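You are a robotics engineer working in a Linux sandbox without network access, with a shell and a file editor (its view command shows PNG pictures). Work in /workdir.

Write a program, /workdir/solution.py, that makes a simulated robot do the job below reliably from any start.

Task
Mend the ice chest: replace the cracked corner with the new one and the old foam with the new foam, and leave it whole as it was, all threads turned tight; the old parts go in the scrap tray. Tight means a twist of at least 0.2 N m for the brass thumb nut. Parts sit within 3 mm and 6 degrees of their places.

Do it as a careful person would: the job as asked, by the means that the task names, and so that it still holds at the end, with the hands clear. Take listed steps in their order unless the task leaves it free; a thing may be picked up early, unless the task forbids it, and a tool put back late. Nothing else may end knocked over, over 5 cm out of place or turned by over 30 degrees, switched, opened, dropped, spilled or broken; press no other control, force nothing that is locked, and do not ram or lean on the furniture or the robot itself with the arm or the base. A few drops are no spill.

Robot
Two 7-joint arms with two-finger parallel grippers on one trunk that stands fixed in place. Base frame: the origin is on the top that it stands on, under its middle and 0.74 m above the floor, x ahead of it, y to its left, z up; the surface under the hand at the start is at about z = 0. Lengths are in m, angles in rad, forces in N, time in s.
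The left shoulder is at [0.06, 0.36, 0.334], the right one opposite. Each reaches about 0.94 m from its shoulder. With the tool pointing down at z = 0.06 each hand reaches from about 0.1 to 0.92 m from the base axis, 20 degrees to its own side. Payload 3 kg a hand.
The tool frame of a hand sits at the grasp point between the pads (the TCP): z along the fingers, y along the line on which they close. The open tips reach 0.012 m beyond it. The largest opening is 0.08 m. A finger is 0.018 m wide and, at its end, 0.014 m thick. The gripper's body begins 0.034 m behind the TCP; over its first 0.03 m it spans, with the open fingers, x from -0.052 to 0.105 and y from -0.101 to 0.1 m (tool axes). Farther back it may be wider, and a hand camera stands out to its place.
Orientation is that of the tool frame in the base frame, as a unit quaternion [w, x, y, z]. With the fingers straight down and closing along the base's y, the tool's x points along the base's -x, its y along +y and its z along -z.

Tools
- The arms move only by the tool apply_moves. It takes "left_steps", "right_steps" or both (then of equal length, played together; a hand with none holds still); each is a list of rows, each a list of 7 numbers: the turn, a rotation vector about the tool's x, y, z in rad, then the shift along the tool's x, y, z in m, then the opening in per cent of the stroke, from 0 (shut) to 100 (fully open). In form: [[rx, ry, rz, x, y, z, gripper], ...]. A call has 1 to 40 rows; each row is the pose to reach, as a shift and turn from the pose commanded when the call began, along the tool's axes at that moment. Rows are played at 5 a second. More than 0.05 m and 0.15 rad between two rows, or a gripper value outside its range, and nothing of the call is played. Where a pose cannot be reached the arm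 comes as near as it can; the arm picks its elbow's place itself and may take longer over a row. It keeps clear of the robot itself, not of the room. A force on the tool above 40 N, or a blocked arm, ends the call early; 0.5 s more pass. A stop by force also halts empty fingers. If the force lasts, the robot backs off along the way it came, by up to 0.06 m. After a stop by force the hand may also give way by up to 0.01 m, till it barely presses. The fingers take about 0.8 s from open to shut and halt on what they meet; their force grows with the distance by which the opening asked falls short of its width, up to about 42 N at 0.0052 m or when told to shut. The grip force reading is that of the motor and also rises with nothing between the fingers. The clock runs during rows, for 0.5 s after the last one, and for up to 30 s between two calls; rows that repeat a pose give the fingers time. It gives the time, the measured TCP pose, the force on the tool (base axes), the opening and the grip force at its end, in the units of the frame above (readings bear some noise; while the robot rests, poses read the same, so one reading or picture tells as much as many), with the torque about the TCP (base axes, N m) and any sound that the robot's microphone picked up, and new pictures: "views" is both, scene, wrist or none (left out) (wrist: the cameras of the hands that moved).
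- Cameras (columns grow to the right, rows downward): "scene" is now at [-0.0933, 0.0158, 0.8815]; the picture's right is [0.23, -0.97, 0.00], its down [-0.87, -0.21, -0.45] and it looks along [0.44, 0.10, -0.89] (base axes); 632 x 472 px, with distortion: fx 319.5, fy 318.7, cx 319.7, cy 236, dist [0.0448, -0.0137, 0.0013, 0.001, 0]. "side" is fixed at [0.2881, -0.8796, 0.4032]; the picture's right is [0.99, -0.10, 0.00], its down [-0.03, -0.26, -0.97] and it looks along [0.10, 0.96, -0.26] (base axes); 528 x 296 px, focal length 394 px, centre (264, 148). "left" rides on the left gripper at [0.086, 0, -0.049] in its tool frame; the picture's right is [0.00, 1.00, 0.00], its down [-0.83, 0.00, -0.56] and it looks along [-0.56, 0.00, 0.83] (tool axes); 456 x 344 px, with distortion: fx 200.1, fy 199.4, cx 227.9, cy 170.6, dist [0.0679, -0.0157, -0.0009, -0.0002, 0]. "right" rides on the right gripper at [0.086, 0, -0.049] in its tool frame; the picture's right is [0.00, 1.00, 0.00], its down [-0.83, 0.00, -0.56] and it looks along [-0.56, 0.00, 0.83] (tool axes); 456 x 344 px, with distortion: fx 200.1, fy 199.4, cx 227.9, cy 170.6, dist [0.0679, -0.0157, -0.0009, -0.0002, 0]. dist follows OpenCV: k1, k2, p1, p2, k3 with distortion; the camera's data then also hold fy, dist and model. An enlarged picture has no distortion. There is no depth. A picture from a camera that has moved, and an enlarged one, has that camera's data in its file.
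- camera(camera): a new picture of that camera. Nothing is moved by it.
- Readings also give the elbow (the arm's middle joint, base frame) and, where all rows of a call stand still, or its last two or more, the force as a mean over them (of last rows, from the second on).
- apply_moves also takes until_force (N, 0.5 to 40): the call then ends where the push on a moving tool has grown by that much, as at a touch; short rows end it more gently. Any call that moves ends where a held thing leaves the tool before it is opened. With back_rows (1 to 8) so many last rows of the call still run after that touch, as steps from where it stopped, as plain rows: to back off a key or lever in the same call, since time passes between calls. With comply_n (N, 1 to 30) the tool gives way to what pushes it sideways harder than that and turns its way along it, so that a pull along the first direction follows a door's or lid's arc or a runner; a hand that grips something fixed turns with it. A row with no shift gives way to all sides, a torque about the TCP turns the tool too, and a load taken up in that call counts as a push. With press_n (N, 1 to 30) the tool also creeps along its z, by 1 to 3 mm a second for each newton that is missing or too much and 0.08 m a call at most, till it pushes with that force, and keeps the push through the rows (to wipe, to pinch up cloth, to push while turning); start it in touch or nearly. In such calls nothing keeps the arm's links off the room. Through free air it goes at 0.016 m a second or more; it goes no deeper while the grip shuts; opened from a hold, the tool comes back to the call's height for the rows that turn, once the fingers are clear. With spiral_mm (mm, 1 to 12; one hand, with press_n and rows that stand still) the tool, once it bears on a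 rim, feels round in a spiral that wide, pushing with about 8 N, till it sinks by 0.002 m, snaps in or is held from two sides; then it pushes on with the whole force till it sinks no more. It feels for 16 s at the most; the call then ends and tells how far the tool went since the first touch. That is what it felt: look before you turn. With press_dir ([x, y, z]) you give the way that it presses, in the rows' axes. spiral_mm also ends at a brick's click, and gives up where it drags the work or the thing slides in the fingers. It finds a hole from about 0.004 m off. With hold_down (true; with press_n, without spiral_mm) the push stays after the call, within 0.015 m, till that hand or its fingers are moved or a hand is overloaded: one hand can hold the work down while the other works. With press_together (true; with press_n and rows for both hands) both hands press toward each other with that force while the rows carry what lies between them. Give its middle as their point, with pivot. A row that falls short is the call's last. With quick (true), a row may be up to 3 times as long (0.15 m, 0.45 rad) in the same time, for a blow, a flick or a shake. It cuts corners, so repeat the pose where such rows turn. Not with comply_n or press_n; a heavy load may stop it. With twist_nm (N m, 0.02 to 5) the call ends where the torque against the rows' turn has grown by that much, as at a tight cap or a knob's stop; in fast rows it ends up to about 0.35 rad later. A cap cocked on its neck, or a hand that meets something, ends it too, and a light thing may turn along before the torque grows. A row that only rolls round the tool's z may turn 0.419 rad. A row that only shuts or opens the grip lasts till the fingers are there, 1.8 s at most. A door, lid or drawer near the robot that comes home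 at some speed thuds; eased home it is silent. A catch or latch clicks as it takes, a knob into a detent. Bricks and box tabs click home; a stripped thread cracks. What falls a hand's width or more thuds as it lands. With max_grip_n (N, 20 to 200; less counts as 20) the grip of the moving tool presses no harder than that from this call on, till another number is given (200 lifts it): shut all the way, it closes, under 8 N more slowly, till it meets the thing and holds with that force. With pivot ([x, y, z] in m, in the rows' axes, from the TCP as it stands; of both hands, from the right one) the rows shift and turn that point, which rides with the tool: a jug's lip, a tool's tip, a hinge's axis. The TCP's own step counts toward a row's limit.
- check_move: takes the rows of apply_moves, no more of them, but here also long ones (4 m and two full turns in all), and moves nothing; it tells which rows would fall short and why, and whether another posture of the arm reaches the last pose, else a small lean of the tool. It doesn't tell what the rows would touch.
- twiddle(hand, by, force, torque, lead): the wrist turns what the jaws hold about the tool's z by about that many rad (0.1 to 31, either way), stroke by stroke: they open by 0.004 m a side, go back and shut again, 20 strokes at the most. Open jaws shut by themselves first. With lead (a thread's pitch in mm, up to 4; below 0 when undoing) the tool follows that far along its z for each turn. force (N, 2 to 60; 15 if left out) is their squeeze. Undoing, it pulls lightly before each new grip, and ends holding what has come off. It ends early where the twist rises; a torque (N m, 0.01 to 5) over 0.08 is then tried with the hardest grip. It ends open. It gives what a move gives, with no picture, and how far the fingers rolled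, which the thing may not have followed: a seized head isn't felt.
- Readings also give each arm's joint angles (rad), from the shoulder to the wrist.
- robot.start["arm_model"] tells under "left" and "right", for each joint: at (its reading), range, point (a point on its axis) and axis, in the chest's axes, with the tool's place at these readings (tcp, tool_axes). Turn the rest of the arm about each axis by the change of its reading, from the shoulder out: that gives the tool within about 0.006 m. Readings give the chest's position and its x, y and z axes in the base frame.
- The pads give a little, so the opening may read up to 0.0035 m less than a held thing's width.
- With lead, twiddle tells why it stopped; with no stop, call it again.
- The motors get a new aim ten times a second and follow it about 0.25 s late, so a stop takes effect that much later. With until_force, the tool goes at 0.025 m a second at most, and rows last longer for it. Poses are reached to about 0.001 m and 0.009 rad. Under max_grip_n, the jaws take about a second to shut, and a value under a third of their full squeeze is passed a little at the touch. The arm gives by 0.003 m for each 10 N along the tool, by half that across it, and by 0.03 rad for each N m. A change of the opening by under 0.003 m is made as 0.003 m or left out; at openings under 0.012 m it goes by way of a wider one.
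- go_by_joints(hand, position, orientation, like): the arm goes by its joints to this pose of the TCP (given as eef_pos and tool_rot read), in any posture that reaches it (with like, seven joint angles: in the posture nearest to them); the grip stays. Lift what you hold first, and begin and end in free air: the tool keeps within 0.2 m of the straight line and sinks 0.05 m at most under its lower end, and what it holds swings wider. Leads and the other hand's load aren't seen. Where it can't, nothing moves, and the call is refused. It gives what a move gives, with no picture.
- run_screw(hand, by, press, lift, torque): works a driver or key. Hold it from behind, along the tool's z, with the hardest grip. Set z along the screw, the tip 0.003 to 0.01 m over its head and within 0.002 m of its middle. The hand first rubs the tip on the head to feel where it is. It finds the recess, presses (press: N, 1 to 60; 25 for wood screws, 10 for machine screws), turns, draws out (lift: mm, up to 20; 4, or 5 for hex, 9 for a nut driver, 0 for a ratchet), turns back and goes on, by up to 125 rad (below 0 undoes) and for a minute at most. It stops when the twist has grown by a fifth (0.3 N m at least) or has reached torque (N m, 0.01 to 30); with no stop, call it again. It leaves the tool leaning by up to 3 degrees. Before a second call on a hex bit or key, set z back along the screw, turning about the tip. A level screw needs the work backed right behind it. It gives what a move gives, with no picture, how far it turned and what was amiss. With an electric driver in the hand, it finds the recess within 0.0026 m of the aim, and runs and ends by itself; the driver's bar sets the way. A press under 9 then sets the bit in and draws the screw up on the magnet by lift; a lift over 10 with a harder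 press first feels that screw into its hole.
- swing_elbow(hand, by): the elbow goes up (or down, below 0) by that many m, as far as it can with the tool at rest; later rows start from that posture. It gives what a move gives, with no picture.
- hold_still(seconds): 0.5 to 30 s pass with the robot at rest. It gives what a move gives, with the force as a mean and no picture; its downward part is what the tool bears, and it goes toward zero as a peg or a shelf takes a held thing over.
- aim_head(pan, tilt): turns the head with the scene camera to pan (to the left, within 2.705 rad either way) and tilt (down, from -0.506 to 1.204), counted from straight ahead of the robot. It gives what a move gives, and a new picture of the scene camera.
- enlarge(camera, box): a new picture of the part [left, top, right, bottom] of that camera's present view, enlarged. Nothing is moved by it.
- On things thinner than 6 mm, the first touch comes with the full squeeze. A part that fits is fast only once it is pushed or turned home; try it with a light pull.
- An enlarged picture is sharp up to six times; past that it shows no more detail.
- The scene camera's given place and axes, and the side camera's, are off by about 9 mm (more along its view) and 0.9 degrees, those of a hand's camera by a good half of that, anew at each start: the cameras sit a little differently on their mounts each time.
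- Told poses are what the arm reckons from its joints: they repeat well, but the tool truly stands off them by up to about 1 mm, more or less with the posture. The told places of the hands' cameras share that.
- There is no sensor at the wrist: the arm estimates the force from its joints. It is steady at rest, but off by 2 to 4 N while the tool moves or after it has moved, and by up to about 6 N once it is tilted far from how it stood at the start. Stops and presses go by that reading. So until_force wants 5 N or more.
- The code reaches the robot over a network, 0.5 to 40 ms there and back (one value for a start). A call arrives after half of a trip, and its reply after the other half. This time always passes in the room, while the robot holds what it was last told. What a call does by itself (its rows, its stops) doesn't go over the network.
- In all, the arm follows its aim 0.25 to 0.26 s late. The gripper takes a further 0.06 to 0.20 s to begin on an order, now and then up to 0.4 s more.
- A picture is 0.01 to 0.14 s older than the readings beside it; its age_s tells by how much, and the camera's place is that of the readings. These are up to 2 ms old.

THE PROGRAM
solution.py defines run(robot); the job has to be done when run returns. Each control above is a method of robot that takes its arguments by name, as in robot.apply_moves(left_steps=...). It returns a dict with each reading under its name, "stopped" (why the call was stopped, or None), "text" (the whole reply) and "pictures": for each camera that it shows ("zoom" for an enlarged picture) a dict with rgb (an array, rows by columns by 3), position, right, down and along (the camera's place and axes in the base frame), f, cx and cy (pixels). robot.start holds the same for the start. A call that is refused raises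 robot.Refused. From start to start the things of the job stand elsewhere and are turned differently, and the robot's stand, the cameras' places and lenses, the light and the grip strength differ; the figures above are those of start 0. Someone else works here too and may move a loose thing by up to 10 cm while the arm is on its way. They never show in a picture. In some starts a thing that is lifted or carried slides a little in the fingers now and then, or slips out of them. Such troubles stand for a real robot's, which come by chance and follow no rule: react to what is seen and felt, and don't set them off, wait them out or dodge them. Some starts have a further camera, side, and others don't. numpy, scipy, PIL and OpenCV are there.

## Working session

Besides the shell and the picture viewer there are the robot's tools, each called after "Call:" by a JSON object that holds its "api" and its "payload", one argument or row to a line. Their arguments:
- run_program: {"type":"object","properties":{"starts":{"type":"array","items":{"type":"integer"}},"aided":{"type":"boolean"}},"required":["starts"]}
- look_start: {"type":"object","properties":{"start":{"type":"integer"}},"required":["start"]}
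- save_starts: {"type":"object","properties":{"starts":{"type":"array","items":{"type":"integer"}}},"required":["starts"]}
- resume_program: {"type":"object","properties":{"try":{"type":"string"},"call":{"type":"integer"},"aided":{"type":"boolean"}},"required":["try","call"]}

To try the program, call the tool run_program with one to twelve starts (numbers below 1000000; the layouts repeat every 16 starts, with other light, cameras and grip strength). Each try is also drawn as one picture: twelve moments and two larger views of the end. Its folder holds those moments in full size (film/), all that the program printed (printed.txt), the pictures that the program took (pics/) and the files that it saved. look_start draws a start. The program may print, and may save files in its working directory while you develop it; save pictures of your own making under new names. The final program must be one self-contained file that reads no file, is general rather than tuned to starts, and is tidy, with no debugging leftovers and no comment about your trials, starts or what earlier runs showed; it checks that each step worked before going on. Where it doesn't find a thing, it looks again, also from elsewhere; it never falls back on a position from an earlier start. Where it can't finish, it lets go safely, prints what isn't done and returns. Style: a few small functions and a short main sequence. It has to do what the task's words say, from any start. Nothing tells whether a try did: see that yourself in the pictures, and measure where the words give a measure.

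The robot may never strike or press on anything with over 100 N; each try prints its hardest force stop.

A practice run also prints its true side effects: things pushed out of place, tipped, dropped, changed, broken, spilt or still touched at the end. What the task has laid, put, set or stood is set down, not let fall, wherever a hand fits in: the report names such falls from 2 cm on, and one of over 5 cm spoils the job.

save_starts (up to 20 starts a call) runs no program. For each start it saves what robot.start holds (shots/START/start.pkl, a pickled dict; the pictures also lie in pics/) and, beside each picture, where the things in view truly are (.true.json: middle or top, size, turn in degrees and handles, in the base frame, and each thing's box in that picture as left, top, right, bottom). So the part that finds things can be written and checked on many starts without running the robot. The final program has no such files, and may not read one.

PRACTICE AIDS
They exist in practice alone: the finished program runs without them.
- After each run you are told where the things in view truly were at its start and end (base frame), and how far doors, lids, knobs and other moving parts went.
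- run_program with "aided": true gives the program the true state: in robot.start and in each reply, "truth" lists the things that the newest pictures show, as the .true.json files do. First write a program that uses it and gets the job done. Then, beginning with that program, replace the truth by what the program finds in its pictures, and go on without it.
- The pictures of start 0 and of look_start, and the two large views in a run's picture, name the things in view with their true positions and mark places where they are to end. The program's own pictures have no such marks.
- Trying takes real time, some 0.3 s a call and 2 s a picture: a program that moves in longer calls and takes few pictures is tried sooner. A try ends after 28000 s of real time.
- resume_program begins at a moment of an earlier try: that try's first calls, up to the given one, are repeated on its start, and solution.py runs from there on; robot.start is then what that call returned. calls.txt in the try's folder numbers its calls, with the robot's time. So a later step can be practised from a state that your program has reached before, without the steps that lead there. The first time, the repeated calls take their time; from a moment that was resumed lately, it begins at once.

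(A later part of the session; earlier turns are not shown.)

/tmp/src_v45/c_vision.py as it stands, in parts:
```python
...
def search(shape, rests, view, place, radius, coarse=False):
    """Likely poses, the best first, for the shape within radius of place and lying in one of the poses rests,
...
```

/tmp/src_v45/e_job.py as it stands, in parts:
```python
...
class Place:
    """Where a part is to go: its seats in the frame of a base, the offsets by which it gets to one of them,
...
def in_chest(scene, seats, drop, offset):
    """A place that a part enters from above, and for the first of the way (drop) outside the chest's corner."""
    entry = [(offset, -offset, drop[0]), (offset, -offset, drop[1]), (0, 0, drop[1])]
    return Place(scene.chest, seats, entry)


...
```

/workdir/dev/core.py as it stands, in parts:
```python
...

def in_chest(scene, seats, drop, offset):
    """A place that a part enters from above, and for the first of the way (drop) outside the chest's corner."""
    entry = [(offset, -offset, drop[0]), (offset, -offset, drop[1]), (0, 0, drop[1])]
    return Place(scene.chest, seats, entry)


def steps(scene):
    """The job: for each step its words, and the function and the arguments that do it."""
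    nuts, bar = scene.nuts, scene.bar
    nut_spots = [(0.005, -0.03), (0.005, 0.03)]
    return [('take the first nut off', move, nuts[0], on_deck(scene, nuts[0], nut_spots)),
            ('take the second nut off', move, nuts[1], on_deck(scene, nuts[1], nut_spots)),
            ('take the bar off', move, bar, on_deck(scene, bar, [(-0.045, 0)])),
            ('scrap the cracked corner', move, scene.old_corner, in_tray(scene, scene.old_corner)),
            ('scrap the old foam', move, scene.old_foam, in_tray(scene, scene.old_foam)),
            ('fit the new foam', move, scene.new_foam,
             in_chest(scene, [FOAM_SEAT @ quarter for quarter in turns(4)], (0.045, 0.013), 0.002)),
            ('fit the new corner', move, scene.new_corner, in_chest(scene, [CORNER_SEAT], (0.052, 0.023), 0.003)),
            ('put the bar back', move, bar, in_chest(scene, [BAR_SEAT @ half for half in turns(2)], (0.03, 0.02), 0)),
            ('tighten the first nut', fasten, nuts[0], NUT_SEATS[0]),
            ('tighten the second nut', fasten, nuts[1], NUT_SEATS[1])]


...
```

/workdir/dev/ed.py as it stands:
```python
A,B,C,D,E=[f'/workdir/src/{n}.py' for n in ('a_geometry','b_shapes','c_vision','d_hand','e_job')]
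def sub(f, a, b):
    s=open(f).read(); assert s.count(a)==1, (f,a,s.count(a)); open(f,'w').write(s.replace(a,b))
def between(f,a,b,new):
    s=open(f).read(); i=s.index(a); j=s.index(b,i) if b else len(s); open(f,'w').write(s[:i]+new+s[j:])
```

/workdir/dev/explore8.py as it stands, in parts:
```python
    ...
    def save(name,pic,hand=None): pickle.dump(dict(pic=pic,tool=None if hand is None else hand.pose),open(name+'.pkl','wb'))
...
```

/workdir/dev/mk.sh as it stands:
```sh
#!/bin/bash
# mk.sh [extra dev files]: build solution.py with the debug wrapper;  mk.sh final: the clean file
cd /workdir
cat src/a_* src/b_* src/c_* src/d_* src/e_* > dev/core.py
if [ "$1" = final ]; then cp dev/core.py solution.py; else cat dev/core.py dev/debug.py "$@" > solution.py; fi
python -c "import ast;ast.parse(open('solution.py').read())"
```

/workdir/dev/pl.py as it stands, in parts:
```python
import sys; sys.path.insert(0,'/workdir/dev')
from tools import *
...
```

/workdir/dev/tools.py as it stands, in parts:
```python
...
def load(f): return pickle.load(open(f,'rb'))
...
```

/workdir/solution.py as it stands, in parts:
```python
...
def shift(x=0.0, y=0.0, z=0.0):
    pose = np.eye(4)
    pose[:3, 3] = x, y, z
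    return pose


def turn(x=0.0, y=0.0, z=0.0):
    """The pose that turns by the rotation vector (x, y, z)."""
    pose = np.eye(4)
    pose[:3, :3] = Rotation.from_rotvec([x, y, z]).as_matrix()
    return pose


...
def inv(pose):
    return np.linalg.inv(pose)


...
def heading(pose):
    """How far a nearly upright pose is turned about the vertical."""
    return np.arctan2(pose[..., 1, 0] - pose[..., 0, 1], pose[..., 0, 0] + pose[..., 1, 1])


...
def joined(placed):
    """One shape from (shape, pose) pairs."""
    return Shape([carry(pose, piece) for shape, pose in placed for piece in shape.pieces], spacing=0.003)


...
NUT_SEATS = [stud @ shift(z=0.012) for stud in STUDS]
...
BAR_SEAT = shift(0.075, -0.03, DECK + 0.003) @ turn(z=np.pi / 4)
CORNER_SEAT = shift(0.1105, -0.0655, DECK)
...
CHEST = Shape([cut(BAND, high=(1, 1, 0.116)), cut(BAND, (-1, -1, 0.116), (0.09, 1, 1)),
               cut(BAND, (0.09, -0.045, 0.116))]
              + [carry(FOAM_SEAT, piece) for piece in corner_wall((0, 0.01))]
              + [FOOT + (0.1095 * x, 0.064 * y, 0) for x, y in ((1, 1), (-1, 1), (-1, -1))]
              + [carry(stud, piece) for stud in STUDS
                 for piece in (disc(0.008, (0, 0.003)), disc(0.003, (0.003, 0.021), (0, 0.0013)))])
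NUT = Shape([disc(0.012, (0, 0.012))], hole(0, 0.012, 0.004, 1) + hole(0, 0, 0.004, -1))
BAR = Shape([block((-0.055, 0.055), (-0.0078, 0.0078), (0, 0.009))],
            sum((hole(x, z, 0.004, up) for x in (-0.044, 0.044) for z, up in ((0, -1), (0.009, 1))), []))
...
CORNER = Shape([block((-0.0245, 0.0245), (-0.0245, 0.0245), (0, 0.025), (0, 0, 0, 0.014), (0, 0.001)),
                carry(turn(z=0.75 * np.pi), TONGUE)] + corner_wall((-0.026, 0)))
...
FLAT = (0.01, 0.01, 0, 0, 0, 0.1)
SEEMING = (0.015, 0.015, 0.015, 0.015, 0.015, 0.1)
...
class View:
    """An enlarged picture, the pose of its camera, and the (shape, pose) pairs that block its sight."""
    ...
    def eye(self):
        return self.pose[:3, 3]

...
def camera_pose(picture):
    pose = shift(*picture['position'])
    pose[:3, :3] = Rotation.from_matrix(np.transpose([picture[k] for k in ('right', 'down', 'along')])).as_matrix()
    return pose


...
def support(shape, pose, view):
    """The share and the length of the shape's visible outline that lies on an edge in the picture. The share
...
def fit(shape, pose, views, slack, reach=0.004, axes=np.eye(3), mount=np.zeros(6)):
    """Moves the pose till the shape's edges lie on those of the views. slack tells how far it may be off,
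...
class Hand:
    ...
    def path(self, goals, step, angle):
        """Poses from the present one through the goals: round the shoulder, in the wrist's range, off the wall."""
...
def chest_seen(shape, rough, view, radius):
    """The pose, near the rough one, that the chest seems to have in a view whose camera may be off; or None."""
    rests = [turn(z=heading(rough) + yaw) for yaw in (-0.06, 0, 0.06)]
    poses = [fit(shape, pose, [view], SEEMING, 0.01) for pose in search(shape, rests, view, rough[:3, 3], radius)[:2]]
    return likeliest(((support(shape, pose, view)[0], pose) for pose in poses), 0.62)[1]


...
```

View /tmp/a.png

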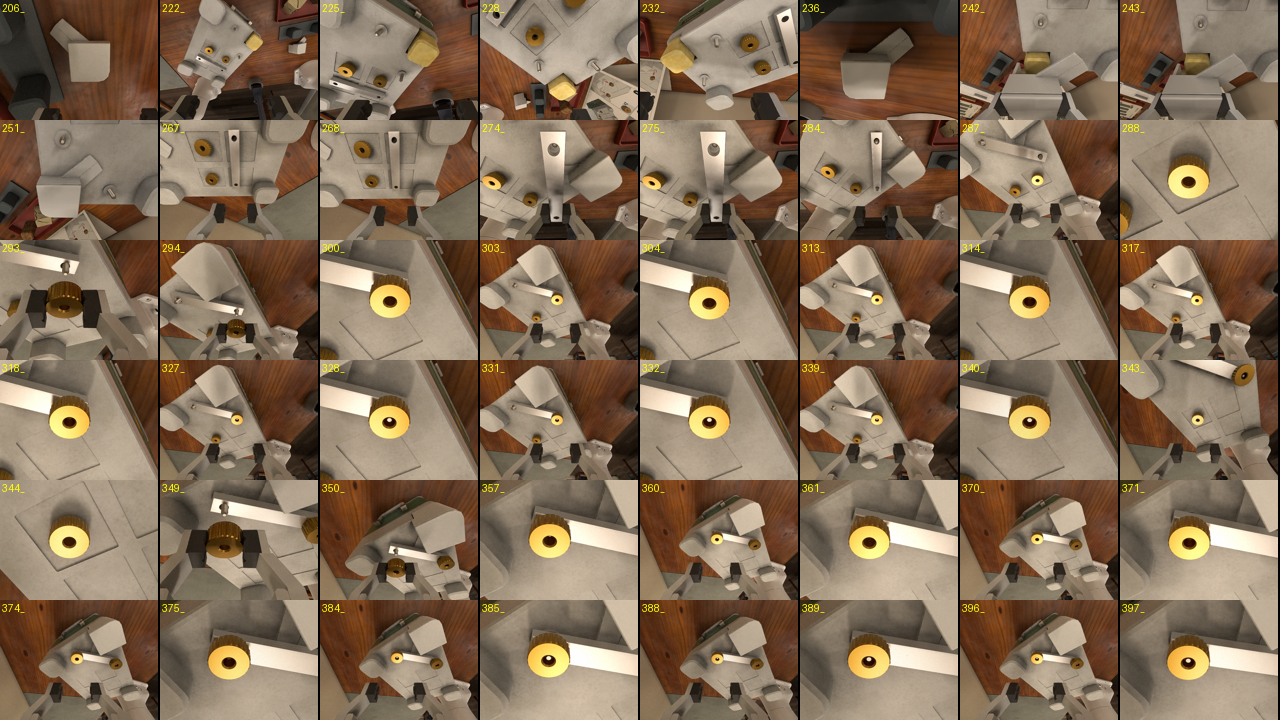

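```bash
cd /workdir; cat > /tmp/w/ends21.py <<'E'
import numpy as np
# chest x y yaw | corner x y yaw | foam x y yaw | bar x y yaw | nut1 x y | nut2 x y   (mm, deg; end states as reported)
R={2008:(233,144,-98,170,56,-98,156,45,171,196,75,-53,170,109,222,38),
2009:(312,225,-69,302,118,-69,293,101,111,315,146,-24,274,163,354,128),
2010:(291,339,-94,234,246,-94,221,234,-95,259,267,-49,230,299,287,233),
2011:(321,188,-51,345,83,-51,342,64,39,348,114,-6,304,118,391,108),
2012:(287,191,-121,197,133,-122,178,129,59,227,140,-76,215,183,237,98),
2013:(344,125,-49,372,19,-49,np.nan,np.nan,np.nan,374,51,-3,330,54,417,48),
2014:(312,158,-103,244,75,-103,228,64,-103,270,90,-58,246,128,293,53),
2015:(152,99,-90,103,3,-90,90,-10,-90,125,24,-45,94,55,156,-7),
2016:(404,217,-95,349,124,-95,334,112,-5,373,144,-50,343,178,400,111),
2017:(217,122,-60,222,14,-60,218,-5,30,230,44,-15,188,55,273,32),
2018:(310,107,-31,369,17,-33,372,-2,59,360,46,14,318,35,403,56),
2019:(308,152,-73,289,45,-72,282,28,-73,306,71,-28,266,93,344,52)}
# start states give the places: chest x y yaw | cracked corner | bar | nuts
S=[(231,145,-99,168,57,193,75,167,111,218,40),(311,230,-69,301,123,314,151,273,169,354,133),(293,342,-94,238,249,261,269,232,303,290,236),
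(323,195,-50,349,91,351,121,307,125,395,117),(286,200,-124,192,146,222,152,213,195,231,109),(346,132,-47,377,29,378,59,334,61,422,58),
(318,167,-103,249,84,275,100,252,138,298,63),(406,220,-95,350,128,373,148,344,182,401,114),(314,116,-29,376,27,367,56,325,44,410,68)]
def loc(c,p):
    a=np.radians(c[2]); d=np.array(p,float)-c[:2]; return np.array([d@[np.cos(a),np.sin(a)],d@[-np.sin(a),np.cos(a)]])
ref=np.mean([[loc(np.array(s[:3],float),s[k:k+2]) for k in (3,5,7,9)] for s in S],0); print(ref.round(1).tolist())
foam=np.array([110.5,-65.5])+ref[2]-[43.9,-61.1]
for n,r in R.items():
    c=np.array(r[:3],float); f=lambda p,q: round(float(np.linalg.norm(loc(c,p)-q)),1)
    w=lambda a,m:(a+m/2)%m-m/2
    print(n,'corner',f(r[3:5],ref[0]),w(r[5]-r[2],360),'foam',f(r[6:8],foam),w(r[8]-r[2],90),'bar',f(r[9:11],ref[1]),w(r[11]-r[2]-45,180),'nuts',f(r[12:14],ref[2]),f(r[14:16],ref[3]))
E
python /tmp/w/ends21.py; cd runs; python - <<'E'
import glob
from PIL import Image, ImageDraw
im=Image.new('RGB',(4*320,3*240))
for k,d in enumerate(sorted(glob.glob('021_*'))):
    f=sorted(f for f in glob.glob(d+'/pics/*zoom.png'))[-2]
    p=Image.open(f).convert('RGB'); p.thumbnail((320,240)); ImageDraw.Draw(p).text((2,2),d[-4:],fill=(255,255,0)); im.paste(p,(k%4*320,k//4*240))
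im.save('/tmp/a.png')
E
```

```text
[[96.7, -47.9], [75.0, -26.4], [43.7, -57.7], [106.1, 4.6]]
2008 corner 2.4 0.0 foam 1.6 -1.0 bar 1.7 0.0 nuts 0.3 0.9
2009 corner 0.4 0.0 foam 1.3 0.0 bar 0.9 0.0 nuts 0.6 0.5
2010 corner 2.5 0.0 foam 0.8 -1.0 bar 1.1 0.0 nuts 0.6 1.2
2011 corner 0.4 0.0 foam 0.8 0.0 bar 1.0 0.0 nuts 0.4 0.6
2012 corner 0.9 -1.0 foam 1.2 0.0 bar 1.3 0.0 nuts 0.3 0.8
2013 corner 1.8 0.0 foam nan nan bar 0.7 1.0 nuts 0.9 0.1
2014 corner 0.6 0.0 foam 1.4 0.0 bar 1.0 0.0 nuts 0.4 0.7
2015 corner 1.3 0.0 foam 1.3 0.0 bar 0.6 0.0 nuts 0.4 0.6
2016 corner 1.4 0.0 foam 1.6 0.0 bar 1.9 0.0 nuts 0.6 0.7
2017 corner 1.9 0.0 foam 0.6 0.0 bar 1.7 0.0 nuts 0.9 1.1
2018 corner 1.1 -2.0 foam 1.2 0.0 bar 0.8 0.0 nuts 0.3 0.4
2019 corner 1.6 1.0 foam 1.2 0.0 bar 2.0 0.0 nuts 0.6 0.6
```

View /tmp/a.png

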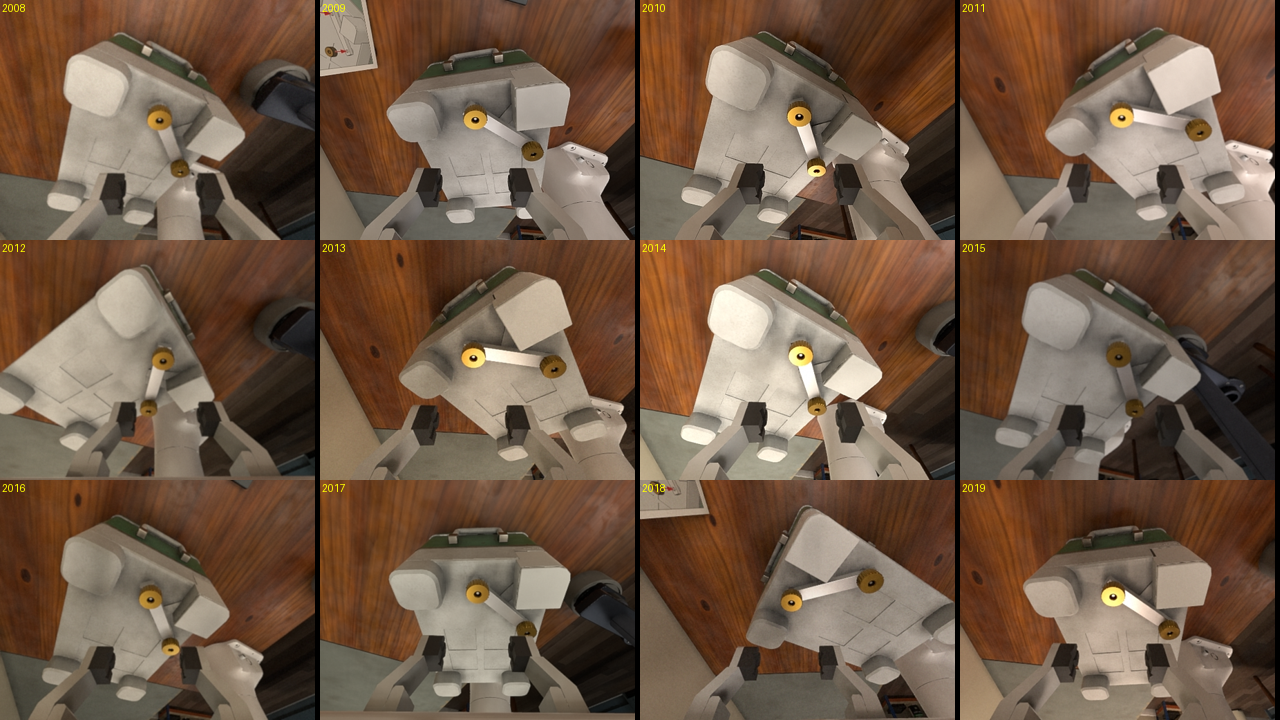

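```bash
cd /workdir; cat >> /tmp/w/ends21.py <<'E'
print('signed, nuts as reference')
def byn(n1,n2,p):
    n1,n2=np.array(n1,float),np.array(n2,float); m=(n1+n2)/2; a=np.degrees(np.arctan2(*(n2-n1)[::-1]))-45
    return loc(np.array([*m,a]),p)
r0=np.array([byn(s[7:9],s[9:11],s[3:5]) for s in S]); print('start',r0.mean(0).round(2),r0.std(0).round(2))
e=np.array([byn(r[12:14],r[14:16],r[3:5])-r0.mean(0) for r in R.values()]); print(e.round(1).tolist(), e.mean(0).round(2), e.std(0).round(2))
b=np.array([byn(r[12:14],r[14:16],r[9:11]) for r in R.values()]); print('bar',b.round(1).tolist())
E
python /tmp/w/ends21.py | tail -4; cd runs; for d in 01[5-8]_* 020_*; do awk '/move ==== /{p=($0 ~ /new corner/)} p&&/put ->/{l=$0} END{print l}' $d/log.txt | sed -E 's/.*chest: \(([^)]*)\) y([^ ]*).*/\1,\2/'; done | python -c "
import sys,numpy as np
a=np.array([[float(x) for x in l.split(',')] for l in sys.stdin if l.count(',')==3 and 'put' not in l]); a[:,:2]-=(110.5,-65.5); print(len(a),a.mean(0).round(2),a.std(0).round(2),np.sort(np.hypot(*a[:,:2].T))[-8:].round(1))"; cat 021_start2008/pics/$(ls 021_start2008/pics | grep json | tail -2 | head -1)
```

```text
signed, nuts as reference
start [ 21.82 -21.3 ] [0.26 0.38]
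[[-0.6, -1.7], [-0.6, 0.1], [-0.1, -1.7], [0.1, 0.7], [-0.6, 0.1], [1.3, -0.8], [-1.0, -0.1], [-0.8, -0.7], [0.4, 0.5], [-0.5, -0.8], [0.2, 1.3], [-0.3, -2.1]] [-0.2  -0.43] [0.62 1.01]
bar [[-1.5, -0.2], [-0.1, 1.1], [-1.0, 0.4], [-0.5, 1.0], [-0.1, 1.1], [0.3, 0.4], [0.4, 0.6], [0.0, 0.0], [0.4, 1.5], [-0.7, -0.2], [-0.7, 0.2], [1.7, 0.5]]
47 [ 1.2000e-01 -3.0000e-01  1.5291e+02 -1.5000e-01] [0.8  0.8  0.4  0.87] [1.7 1.7 1.8 1.8 1.8 2.1 2.2 2.3]
{"position": [0.2488, -0.0433, 0.2966], "right": [-0.9519, -0.3064, -0.0021], "down": [-0.2533, 0.783, 0.5681], "along": [-0.1724, 0.5413, -0.823], "f": 211.6, "cx": 227.7, "cy": 168.4, "age_s": 0.101}
```

```bash
cd /workdir; cat > /tmp/w/meas21.py <<'E'
import sys,glob,json; sys.path.insert(0,'/workdir'); sys.path.insert(0,'/tmp/w')
import io,contextlib
with contextlib.redirect_stdout(io.StringIO()): import ends21
from solution import *
from PIL import Image
M=joined([(CHEST,np.eye(4))]+[(NUT,s) for s in NUT_SEATS])
for n,r in ends21.R.items():
    chest=shift(r[0]/1e3,r[1]/1e3)@turn(z=np.radians(r[2]))@shift(0,0.0035)
    out=[]
    for f in sorted(glob.glob(f'runs/021_start{n}/pics/*zoom.png'))[-22:]:
        p=json.load(open(f[:-4]+'.json'))
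        if p['f']>330: continue
        p['rgb']=np.array(Image.open(f).convert('RGB'))
        hand=camera_pose(p)
        v=View(p,blockers=[(CORNER,chest@CORNER_SEAT),(BAR,chest@BAR_SEAT)])
        c=chest_seen(M,chest,v,0.02)
        if c is None: continue
        c=fit(M,c,[v],SEEMING,0.002)
        v=View(p,blockers=[(M,c),(BAR,c@BAR_SEAT)])
        k=fit(CORNER,c@CORNER_SEAT,[v],FLAT,0.004,c[:3,:3])
        d=inv(c)@k
        out.append([*((d-CORNER_SEAT)[:2,3]*1e3),np.degrees(heading(d)),support(CORNER,k,v)[0]])
    out=np.array(out)
    print(n,len(out),np.median(out,0).round(1) if len(out) else '',out.std(0).round(1) if len(out) else '',flush=True)
E
timeout 560 python /tmp/w/meas21.py
```

```text
2008 10 [-0.6 -1.6  0.6  0.6] [0.8 0.3 0.7 0. ]
2009 10 [-0.6  0.1  0.8  0.8] [0.4 0.3 0.4 0.1]
2010 10 [ 0.3 -1.3 -0.   0.8] [0.2 0.3 0.3 0.1]
2011 10 [-0.9  0.4  0.3  0.7] [1.2 0.5 0.4 0.1]
2012 10 [-0.6  0.2  0.2  0.6] [1.  0.7 1.6 0.1]
2013 10 [ 0.5 -0.6 -0.   0.8] [0.4 0.3 0.3 0. ]
2014 10 [-0.6 -0.7  1.   0.7] [0.4 0.5 0.8 0.1]
2015 10 [-1.  -1.2  1.1  0.6] [0.8 0.9 0.6 0.1]
2016 10 [0.1 0.6 0.1 0.7] [0.3 0.5 0.8 0. ]
2017 7 [-1.4 -1.2  0.6  0.8] [0.8 1.7 1.8 0.1]
2018 8 [ 0.5  1.3 -0.5  0.6] [0.8 0.3 1.  0.1]
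2019 10 [-1.1 -2.4  0.2  0.7] [0.4 0.4 0.3 0. ]
```

```bash
cd /workdir/runs; python - <<'E'
import glob,re,os,numpy as np
rows=[]
for d in sorted(glob.glob('01[35-9]_start*')+glob.glob('020_*')):
    f=d+'/log.txt'
    if not os.path.exists(f): continue
    part=off=None
    for l in open(f):
        m=re.search(r'move ==== (.*?) from',l)
        if m: part=m.group(1)
        if part!='new corner': continue
        m=re.search(r'plan -> (left|right)(.*)dst \((.*?)\) y(\S+) l(\S+)',l)
        if m: hand=m.group(1); relay='RELAY' in l; yaw=float(m.group(4)); ln=float(m.group(5)); off=None
        m=re.search(r'lower -> (True|False) off \[(.*?)\]',l)
        if m and not relay and m.group(1)=='True': off=[float(x) for x in m.group(2).split()]
        m=re.search(r'put -> None \(.*?\) y(\S+) .*chest: \((.*?)\) y(\S+)',l)
        if m and off:
            p=np.array([float(x) for x in m.group(2).split(',')])-(110.5,-65.5,152)
            if abs(p).max()<8: rows.append((d,hand,round((yaw-float(m.group(1)))/90)%4,ln,*off,*p))
            off=None
a=np.array([r[2:] for r in rows],float)
print(len(a)); print('tracking',a[:,2:4].mean(0).round(2),a[:,2:4].std(0).round(2)); print('result',a[:,5:7].mean(0).round(2),a[:,5:7].std(0).round(2)); print('result-tracking',(a[:,5:7]-a[:,2:4]).mean(0).round(2),(a[:,5:7]-a[:,2:4]).std(0).round(2))
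for q in range(4):
    s=a[a[:,0]==q]
    if len(s): print(q,len(s),s[:,5:7].mean(0).round(2),s[:,5:7].std(0).round(2))
for r in rows:
    if np.hypot(*r[-3:-1])>1.6: print(r[0],r[1],np.round(r[2:],1))
E
```

```text
66
tracking [-0.13 -0.02] [0.41 0.34]
result [ 0.04 -0.24] [0.85 0.8 ]
result-tracking [ 0.17 -0.23] [0.78 0.82]
0 7 [ 0.8  -0.31] [0.8  0.81]
1 15 [0.03 0.01] [0.94 0.58]
2 34 [-0.21 -0.33] [0.73 0.87]
3 10 [ 0.38 -0.27] [0.7  0.74]
013_start187 right [ 2.   0.  -1.2  0.3  0.8 -1.8  0.2  0.8]
015_start202 right [ 3.   0.  -0.3 -0.   0.7  0.8 -1.4  0.7]
016_start215 right [ 1.   0.  -0.7  0.1  1.  -2.   0.7  1. ]
017_start301 left [ 0.   0.   0.5 -0.6  0.8  1.8 -1.4  0.8]
017_start308 right [ 2.  15.  -1.   0.5  1.   0.9 -1.6  1. ]
017_start310 right [ 2.   0.   0.3  1.   0.6 -0.1 -1.8  0.6]
018_start331 right [ 2.   0.   0.1 -0.1  0.7 -1.1  1.3  0.7]
018_start335 right [ 3.   0.  -0.1 -0.1  1.   1.5 -0.8  1. ]
019_start358 right [ 2.   0.   0.  -0.3  0.5  0.1 -1.7  0.5]
019_start359 right [ 2.   0.  -0.4 -0.5  0.3 -1.2 -1.8  0.3]
020_start1004 right [ 2.   0.  -1.1 -0.2  0.6 -1.4 -0.8  0.6]
020_start1005 left [ 0.  15.   0.8 -0.2  1.6  1.3 -1.2  1.6]
020_start1010 right [ 1.   0.   0.  -0.   0.9  2.4  0.5  0.9]
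020_start1011 right [ 2.   0.  -0.4  0.4  0.4 -1.4 -1.7  0.4]
```

```bash
cd /workdir/runs; python - <<'E'
import glob,re,os,numpy as np
seat={'new corner':(110.5,-65.5,152),'new foam':(110.5,-65.5,116),'clamp bar':(75,-30,155)}
rows={k:[] for k in seat}
for d in sorted(glob.glob('01[35-9]_start*')+glob.glob('020_*')):
    f=d+'/log.txt'
    if not os.path.exists(f): continue
    part=off=None
    for l in open(f):
        m=re.search(r'move ==== (.*?) from',l)
        if m: part=m.group(1)
        if part not in seat: continue
        m=re.search(r'lower -> (True|False) off \[(.*?)\]',l)
        if m: off=[float(x) for x in m.group(2).split()] if m.group(1)=='True' else None
        m=re.search(r'put -> None \(.*?\) y(\S+) .*chest: \((.*?)\) y(\S+) l(\S+)',l)
        if m and off:
            p=np.array([float(x) for x in m.group(2).split(',')])-seat[part]
            if abs(p).max()<8: rows[part].append((*p,p[2]-off[2],float(m.group(4))))
            off=None
for k,a in rows.items():
    a=np.array(a); print(k,len(a),'mean',a.mean(0).round(2),'std',a.std(0).round(2)); print('  worst axis',np.sort(abs(a[:,:2]).max(1))[-6:].round(1),' z change by sight',np.sort(abs(a[:,3]))[-6:].round(1),'lean',np.sort(a[:,4])[-4:])
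E
```

```text
new corner 66 mean [ 0.04 -0.24  0.85 -0.    0.25] std [0.85 0.8  0.47 0.29 0.15]
  worst axis [1.8 1.8 1.8 1.8 2.  2.4]  z change by sight [0.  0.  0.5 1.  1.1 1.7] lean [0.5 0.5 0.6 0.8]
new foam 67 mean [ 0.03  0.21  0.59 -0.49  0.74] std [0.8  0.75 0.58 0.72 0.93]
  worst axis [1.7 1.7 1.8 1.9 2.  2.3]  z change by sight [1.7 1.8 1.9 2.  2.2 2.4] lean [3.  3.1 3.5 3.6]
clamp bar 62 mean [-0.09  0.    0.42 -0.    0.26] std [0.64 0.52 0.66 0.03 0.13]
  worst axis [1.2 1.2 1.3 1.3 1.4 1.4]  z change by sight [0. 0. 0. 0. 0. 0.] lean [0.5 0.5 0.5 0.5]
```

```bash
cd /workdir/runs; head -3 021_start2019/calls.txt; cat 021_*/calls.txt | sed -E 's/^[0-9]+ +[0-9.]+ s //' | sort | uniq -c | sort -rn | head -20; for s in 2019 2015; do echo $s; grep twiddle 021_start$s/calls.txt | awk '{printf "%s@%s ",$1,$2}'; echo; done; python - <<'E'
import glob
from PIL import Image, ImageDraw
for s in (2019,):
    fs=sorted(glob.glob(f'021_start{s}/pics/*zoom.png'))
    print(len(fs))
    W,H=128,96
    im=Image.new('RGB',(10*W,(len(fs)+9)//10*H))
    for k,f in enumerate(fs):
        p=Image.open(f).convert('RGB'); p.thumbnail((W,H)); ImageDraw.Draw(p).text((2,2),f.split('/')[-1][:3],fill=(255,255,0)); im.paste(p,(k%10*W,k//10*H))
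    im.save('/tmp/a.png')
E
```

```text
1 1.1 s aim_head
2 2.3 s apply_moves
3 4.3 s go_by_joints
   2285 apply_moves
   1487 enlarge
    354 check_move
    327 go_by_joints
    147 twiddle
     12 aim_head
2019
67@232.6 70@305.3 73@348.5 91@446.7 94@521.8 97@553.1 257@891.7 269@969.1 282@1052.4 295@1083.5 323@1177.5 336@1258.0 349@1334.3 361@1371.8 
2015
69@230.1 71@303.5 74@378.5 77@393.0 95@477.6 98@553.1 101@598.4 432@1193.5 445@1269.4 458@1324.6 486@1419.7 499@1500.5 512@1530.2 
126
```

View /tmp/a.png

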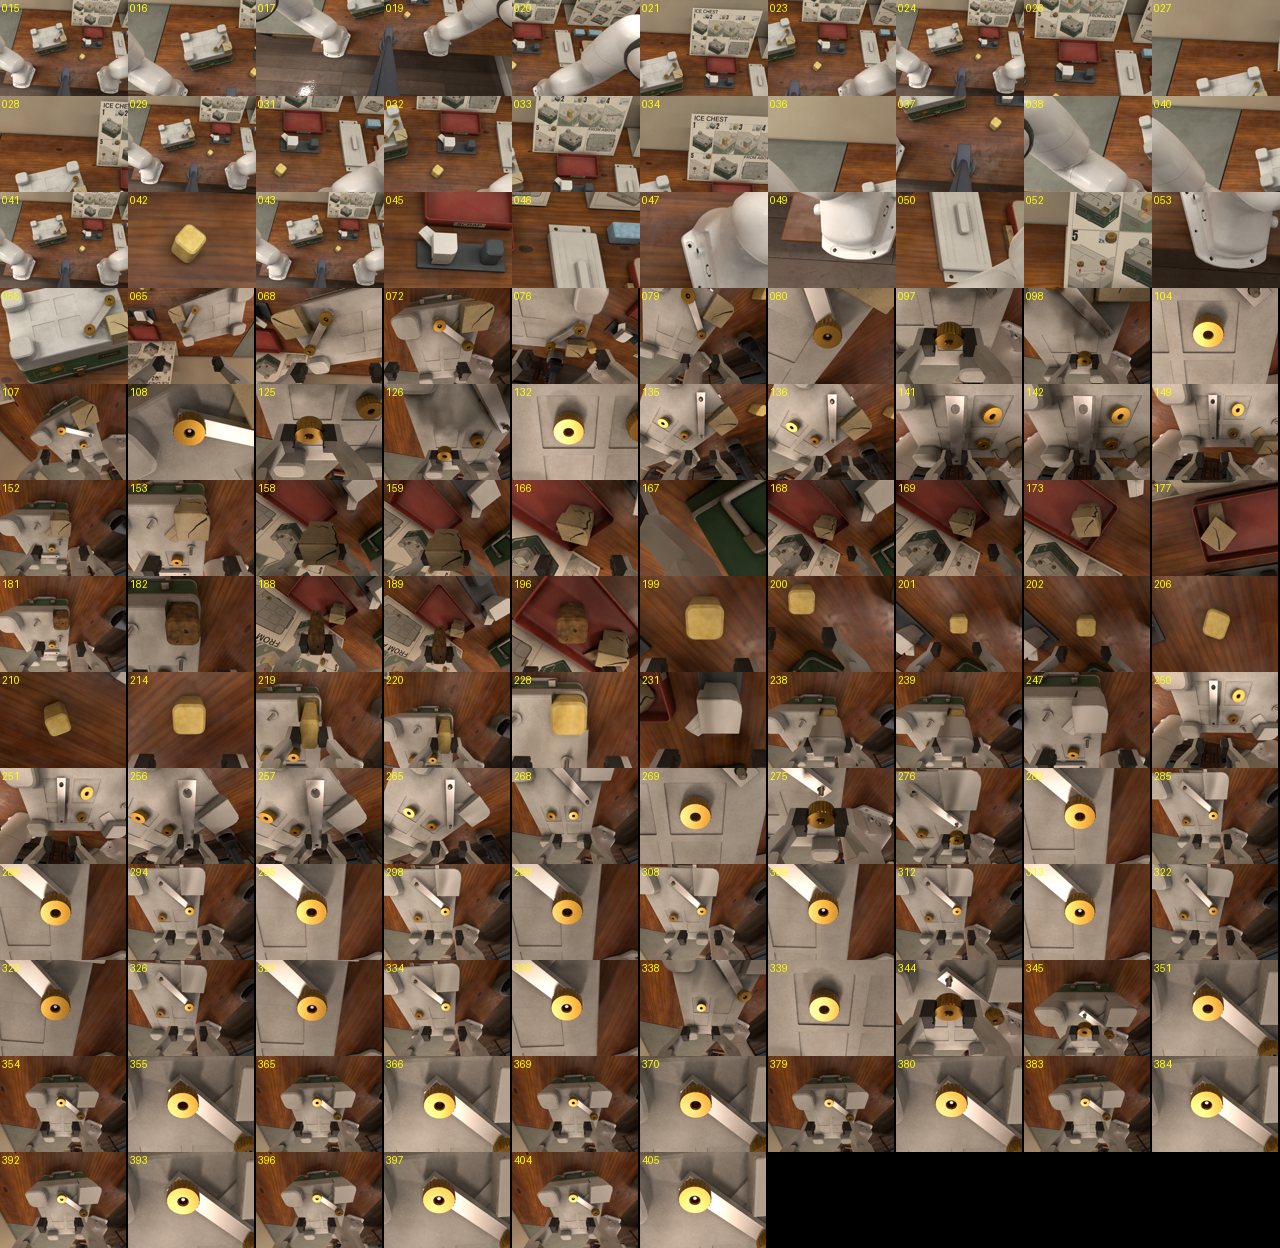

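```bash
cd /workdir/runs; cat > /tmp/mont.py <<'E'
import glob,sys
from PIL import Image, ImageDraw
d,a,b=sys.argv[1],int(sys.argv[2]),int(sys.argv[3])
fs=[f for f in sorted(glob.glob(f'/workdir/runs/{d}/pics/*zoom.png'),key=lambda f:int(f.split('/')[-1].split('_')[0])) if a<=int(f.split('/')[-1].split('_')[0])<=b]
W,H=128,96
im=Image.new('RGB',(10*W,(len(fs)+9)//10*H))
for k,f in enumerate(fs):
    p=Image.open(f).convert('RGB'); p.thumbnail((W,H)); ImageDraw.Draw(p).text((2,2),f.split('/')[-1].split('_')[0],fill=(255,255,0)); im.paste(p,(k%10*W,k//10*H))
im.save('/tmp/a.png'); print(len(fs))
E
for d in 021_*; do echo -n "$d: "; awk '/twiddle/{n++} n>0&&/enlarge/{e++} END{print e}' $d/calls.txt; done; python /tmp/mont.py 021_start2015 90 480
```

```text
021_start2008: 85
021_start2009: 81
021_start2010: 91
021_start2011: 81
021_start2012: 93
021_start2013: 80
021_start2014: 105
021_start2015: 129
021_start2016: 87
021_start2017: 79
021_start2018: 75
021_start2019: 89
105
```

View /tmp/a.png

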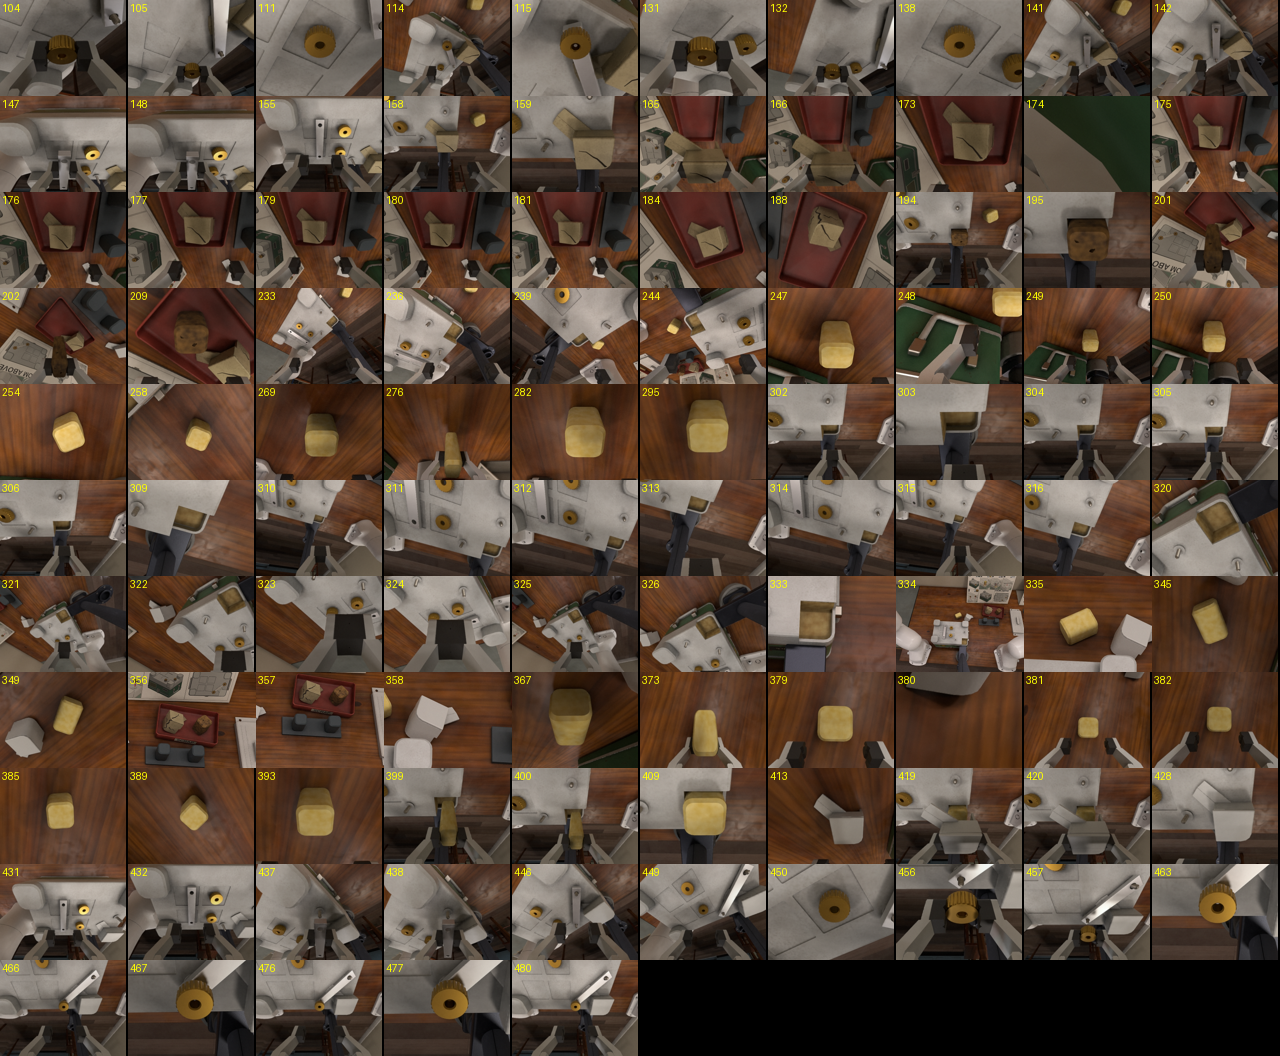

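```bash
cd /workdir/runs; python /tmp/mont.py 021_start2014 85 400
```

```text
97
```

View /tmp/a.png

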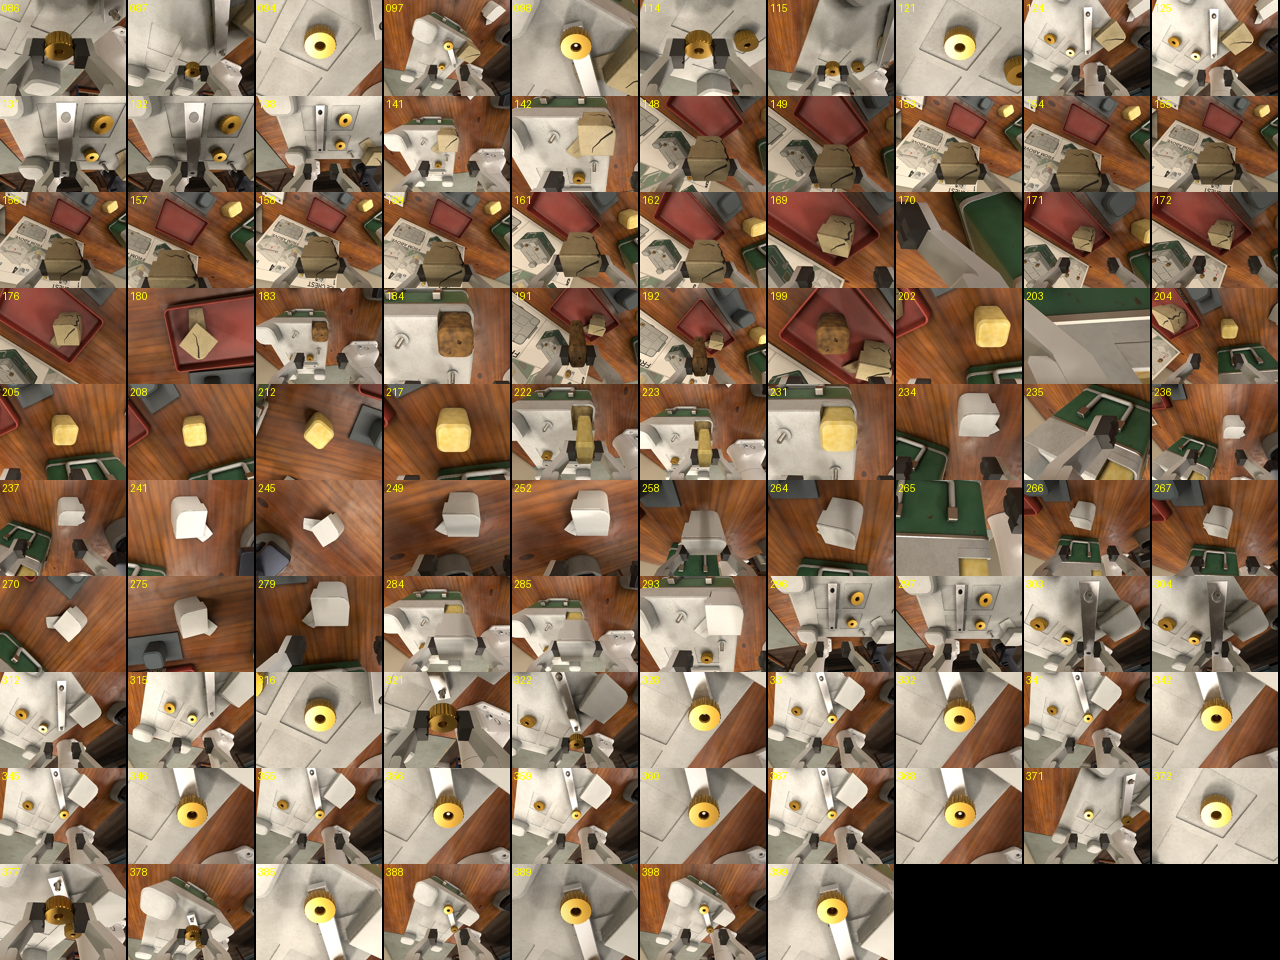

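```bash
cd /workdir; cat > /tmp/w/e46.py <<'E'
import sys; sys.path.insert(0,'/workdir/dev')
from ed import *
sub(E, "def in_chest(scene, seats, drop, offset):", "def in_chest(scene, seats, drop, offset, slop=0.0025):")
sub(E, "    return Place(scene.chest, seats, entry)\n", "    return Place(scene.chest, seats, entry, slop)\n")
sub(E, "            ('fit the new corner', move, scene.new_corner, in_chest(scene, [CORNER_SEAT], (0.052, 0.023), 0.003)),\n",
"""            ('fit the new corner', move, scene.new_corner,
             in_chest(scene, [CORNER_SEAT], (0.052, 0.023), 0.003, slop=(0.002, 0.002, 0.003))),
""")
E
python /tmp/w/e46.py; grep -v -E "^.{8} +v[0-9]+ |check" runs/020_start1010/log.txt | awk '/new corner from/{f=1} /clamp bar from/{if(f)exit} f' | cut -c1-160; ls runs/020_start1010/state* | tr '\n' ' '
```

```text
[ 739.7] move ==== new corner from (334.5,-189.2,48.0) y-88.6 l1.5
[ 739.7] way_to @206
[ 739.7] plan -> right src (334.1,-188.9,67.0) y1.4 l1.5 roll -1.3 dst (377.2,3.5,171.0) y59.9 l0.0 seat (110.5,-65.5,152.0) y0.0 l0.0 
[ 743.9] find !!!! new corner [ 0.3481 -0.175   0.0475]
[ 743.9] spot -> True new corner right (328.3,-190.2,41.2) y-89.9 l0.6 cpu7
[ 761.8] examine -> True new corner (329.7,-190.4,39.0) y-90.1 l0.0 cpu38
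[ 799.4] take -> True width 0.049 at (329.8,-190.8,58.0) y-0.2 l0.2 cpu45
[ 799.4] low_way -> 16 poses, top 0.233 
[ 803.9] grip_seen -> width 0.049 slid [ 0.7 -0.1 -0.6] turn [-0.1  0.8  0.2] 
[ 811.5] lower -> True off [ 0.0119 -0.042   0.8562] 
[ 814.4] put -> None (379.6,2.7,152.9) y-30.5 l0.2 | chest: (112.9,-65.0,152.9) y-0.5 l0.2 
[ 814.4] way_to @233
[ 814.4] plan -> right src (379.7,2.7,171.9) y59.5 l0.2 roll -0.6 dst (377.3,3.5,171.0) y60.0 l0.0 seat (110.5,-65.5,152.0) y0.0 l0.0 
[ 821.7] take -> True width 0.0487 at (379.2,2.8,171.9) y59.3 l0.4 
[ 821.7] low_way -> 5 poses, top 0.239 
[ 823.6] grip_seen -> width 0.0487 slid [ 0.2 -0.2  0.7] turn [0.3 0.7 0.1] 
[ 831.3] lower -> True off [-0.1711 -0.1357  1.0488] 
[ 834.0] put -> None (376.6,3.5,153.0) y-29.7 l0.2 | chest: (110.1,-66.0,153.0) y0.3 l0.2 
[ 834.0] slide_chest -> asked [-0. -0. -0.] went [0. 0. 0.] 
runs/020_start1010/state0064.pkl runs/020_start1010/state0089.pkl runs/020_start1010/state0113.pkl runs/020_start1010/state0129.pkl runs/020_start1010/state0172.pkl runs/020_start1010/state0189.pkl runs/020_start1010/state0206.pkl runs/020_start1010/state0233.pkl runs/020_start1010/state0251.pkl runs/020_start1010/state0269.pkl runs/020_start1010/state0323.pkl 
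```

```bash
cd /workdir; dev/mk.sh final; awk 'length>120' solution.py | wc -l; grep -c "DEV ONLY" solution.py; python -c "import solution"; diff /tmp/solution_v45_final.py solution.py; rm -rf /tmp/src_v46; cp -r src /tmp/src_v46; cp solution.py /tmp/solution_v46_final.py
```

```text
0
0
1485c1485
< def in_chest(scene, seats, drop, offset):
---
> def in_chest(scene, seats, drop, offset, slop=0.0025):
1488c1488
<     return Place(scene.chest, seats, entry)
---
>     return Place(scene.chest, seats, entry, slop)
1502c1502,1503
<             ('fit the new corner', move, scene.new_corner, in_chest(scene, [CORNER_SEAT], (0.052, 0.023), 0.003)),
---
>             ('fit the new corner', move, scene.new_corner,
>              in_chest(scene, [CORNER_SEAT], (0.052, 0.023), 0.003, slop=(0.002, 0.002, 0.003))),
```

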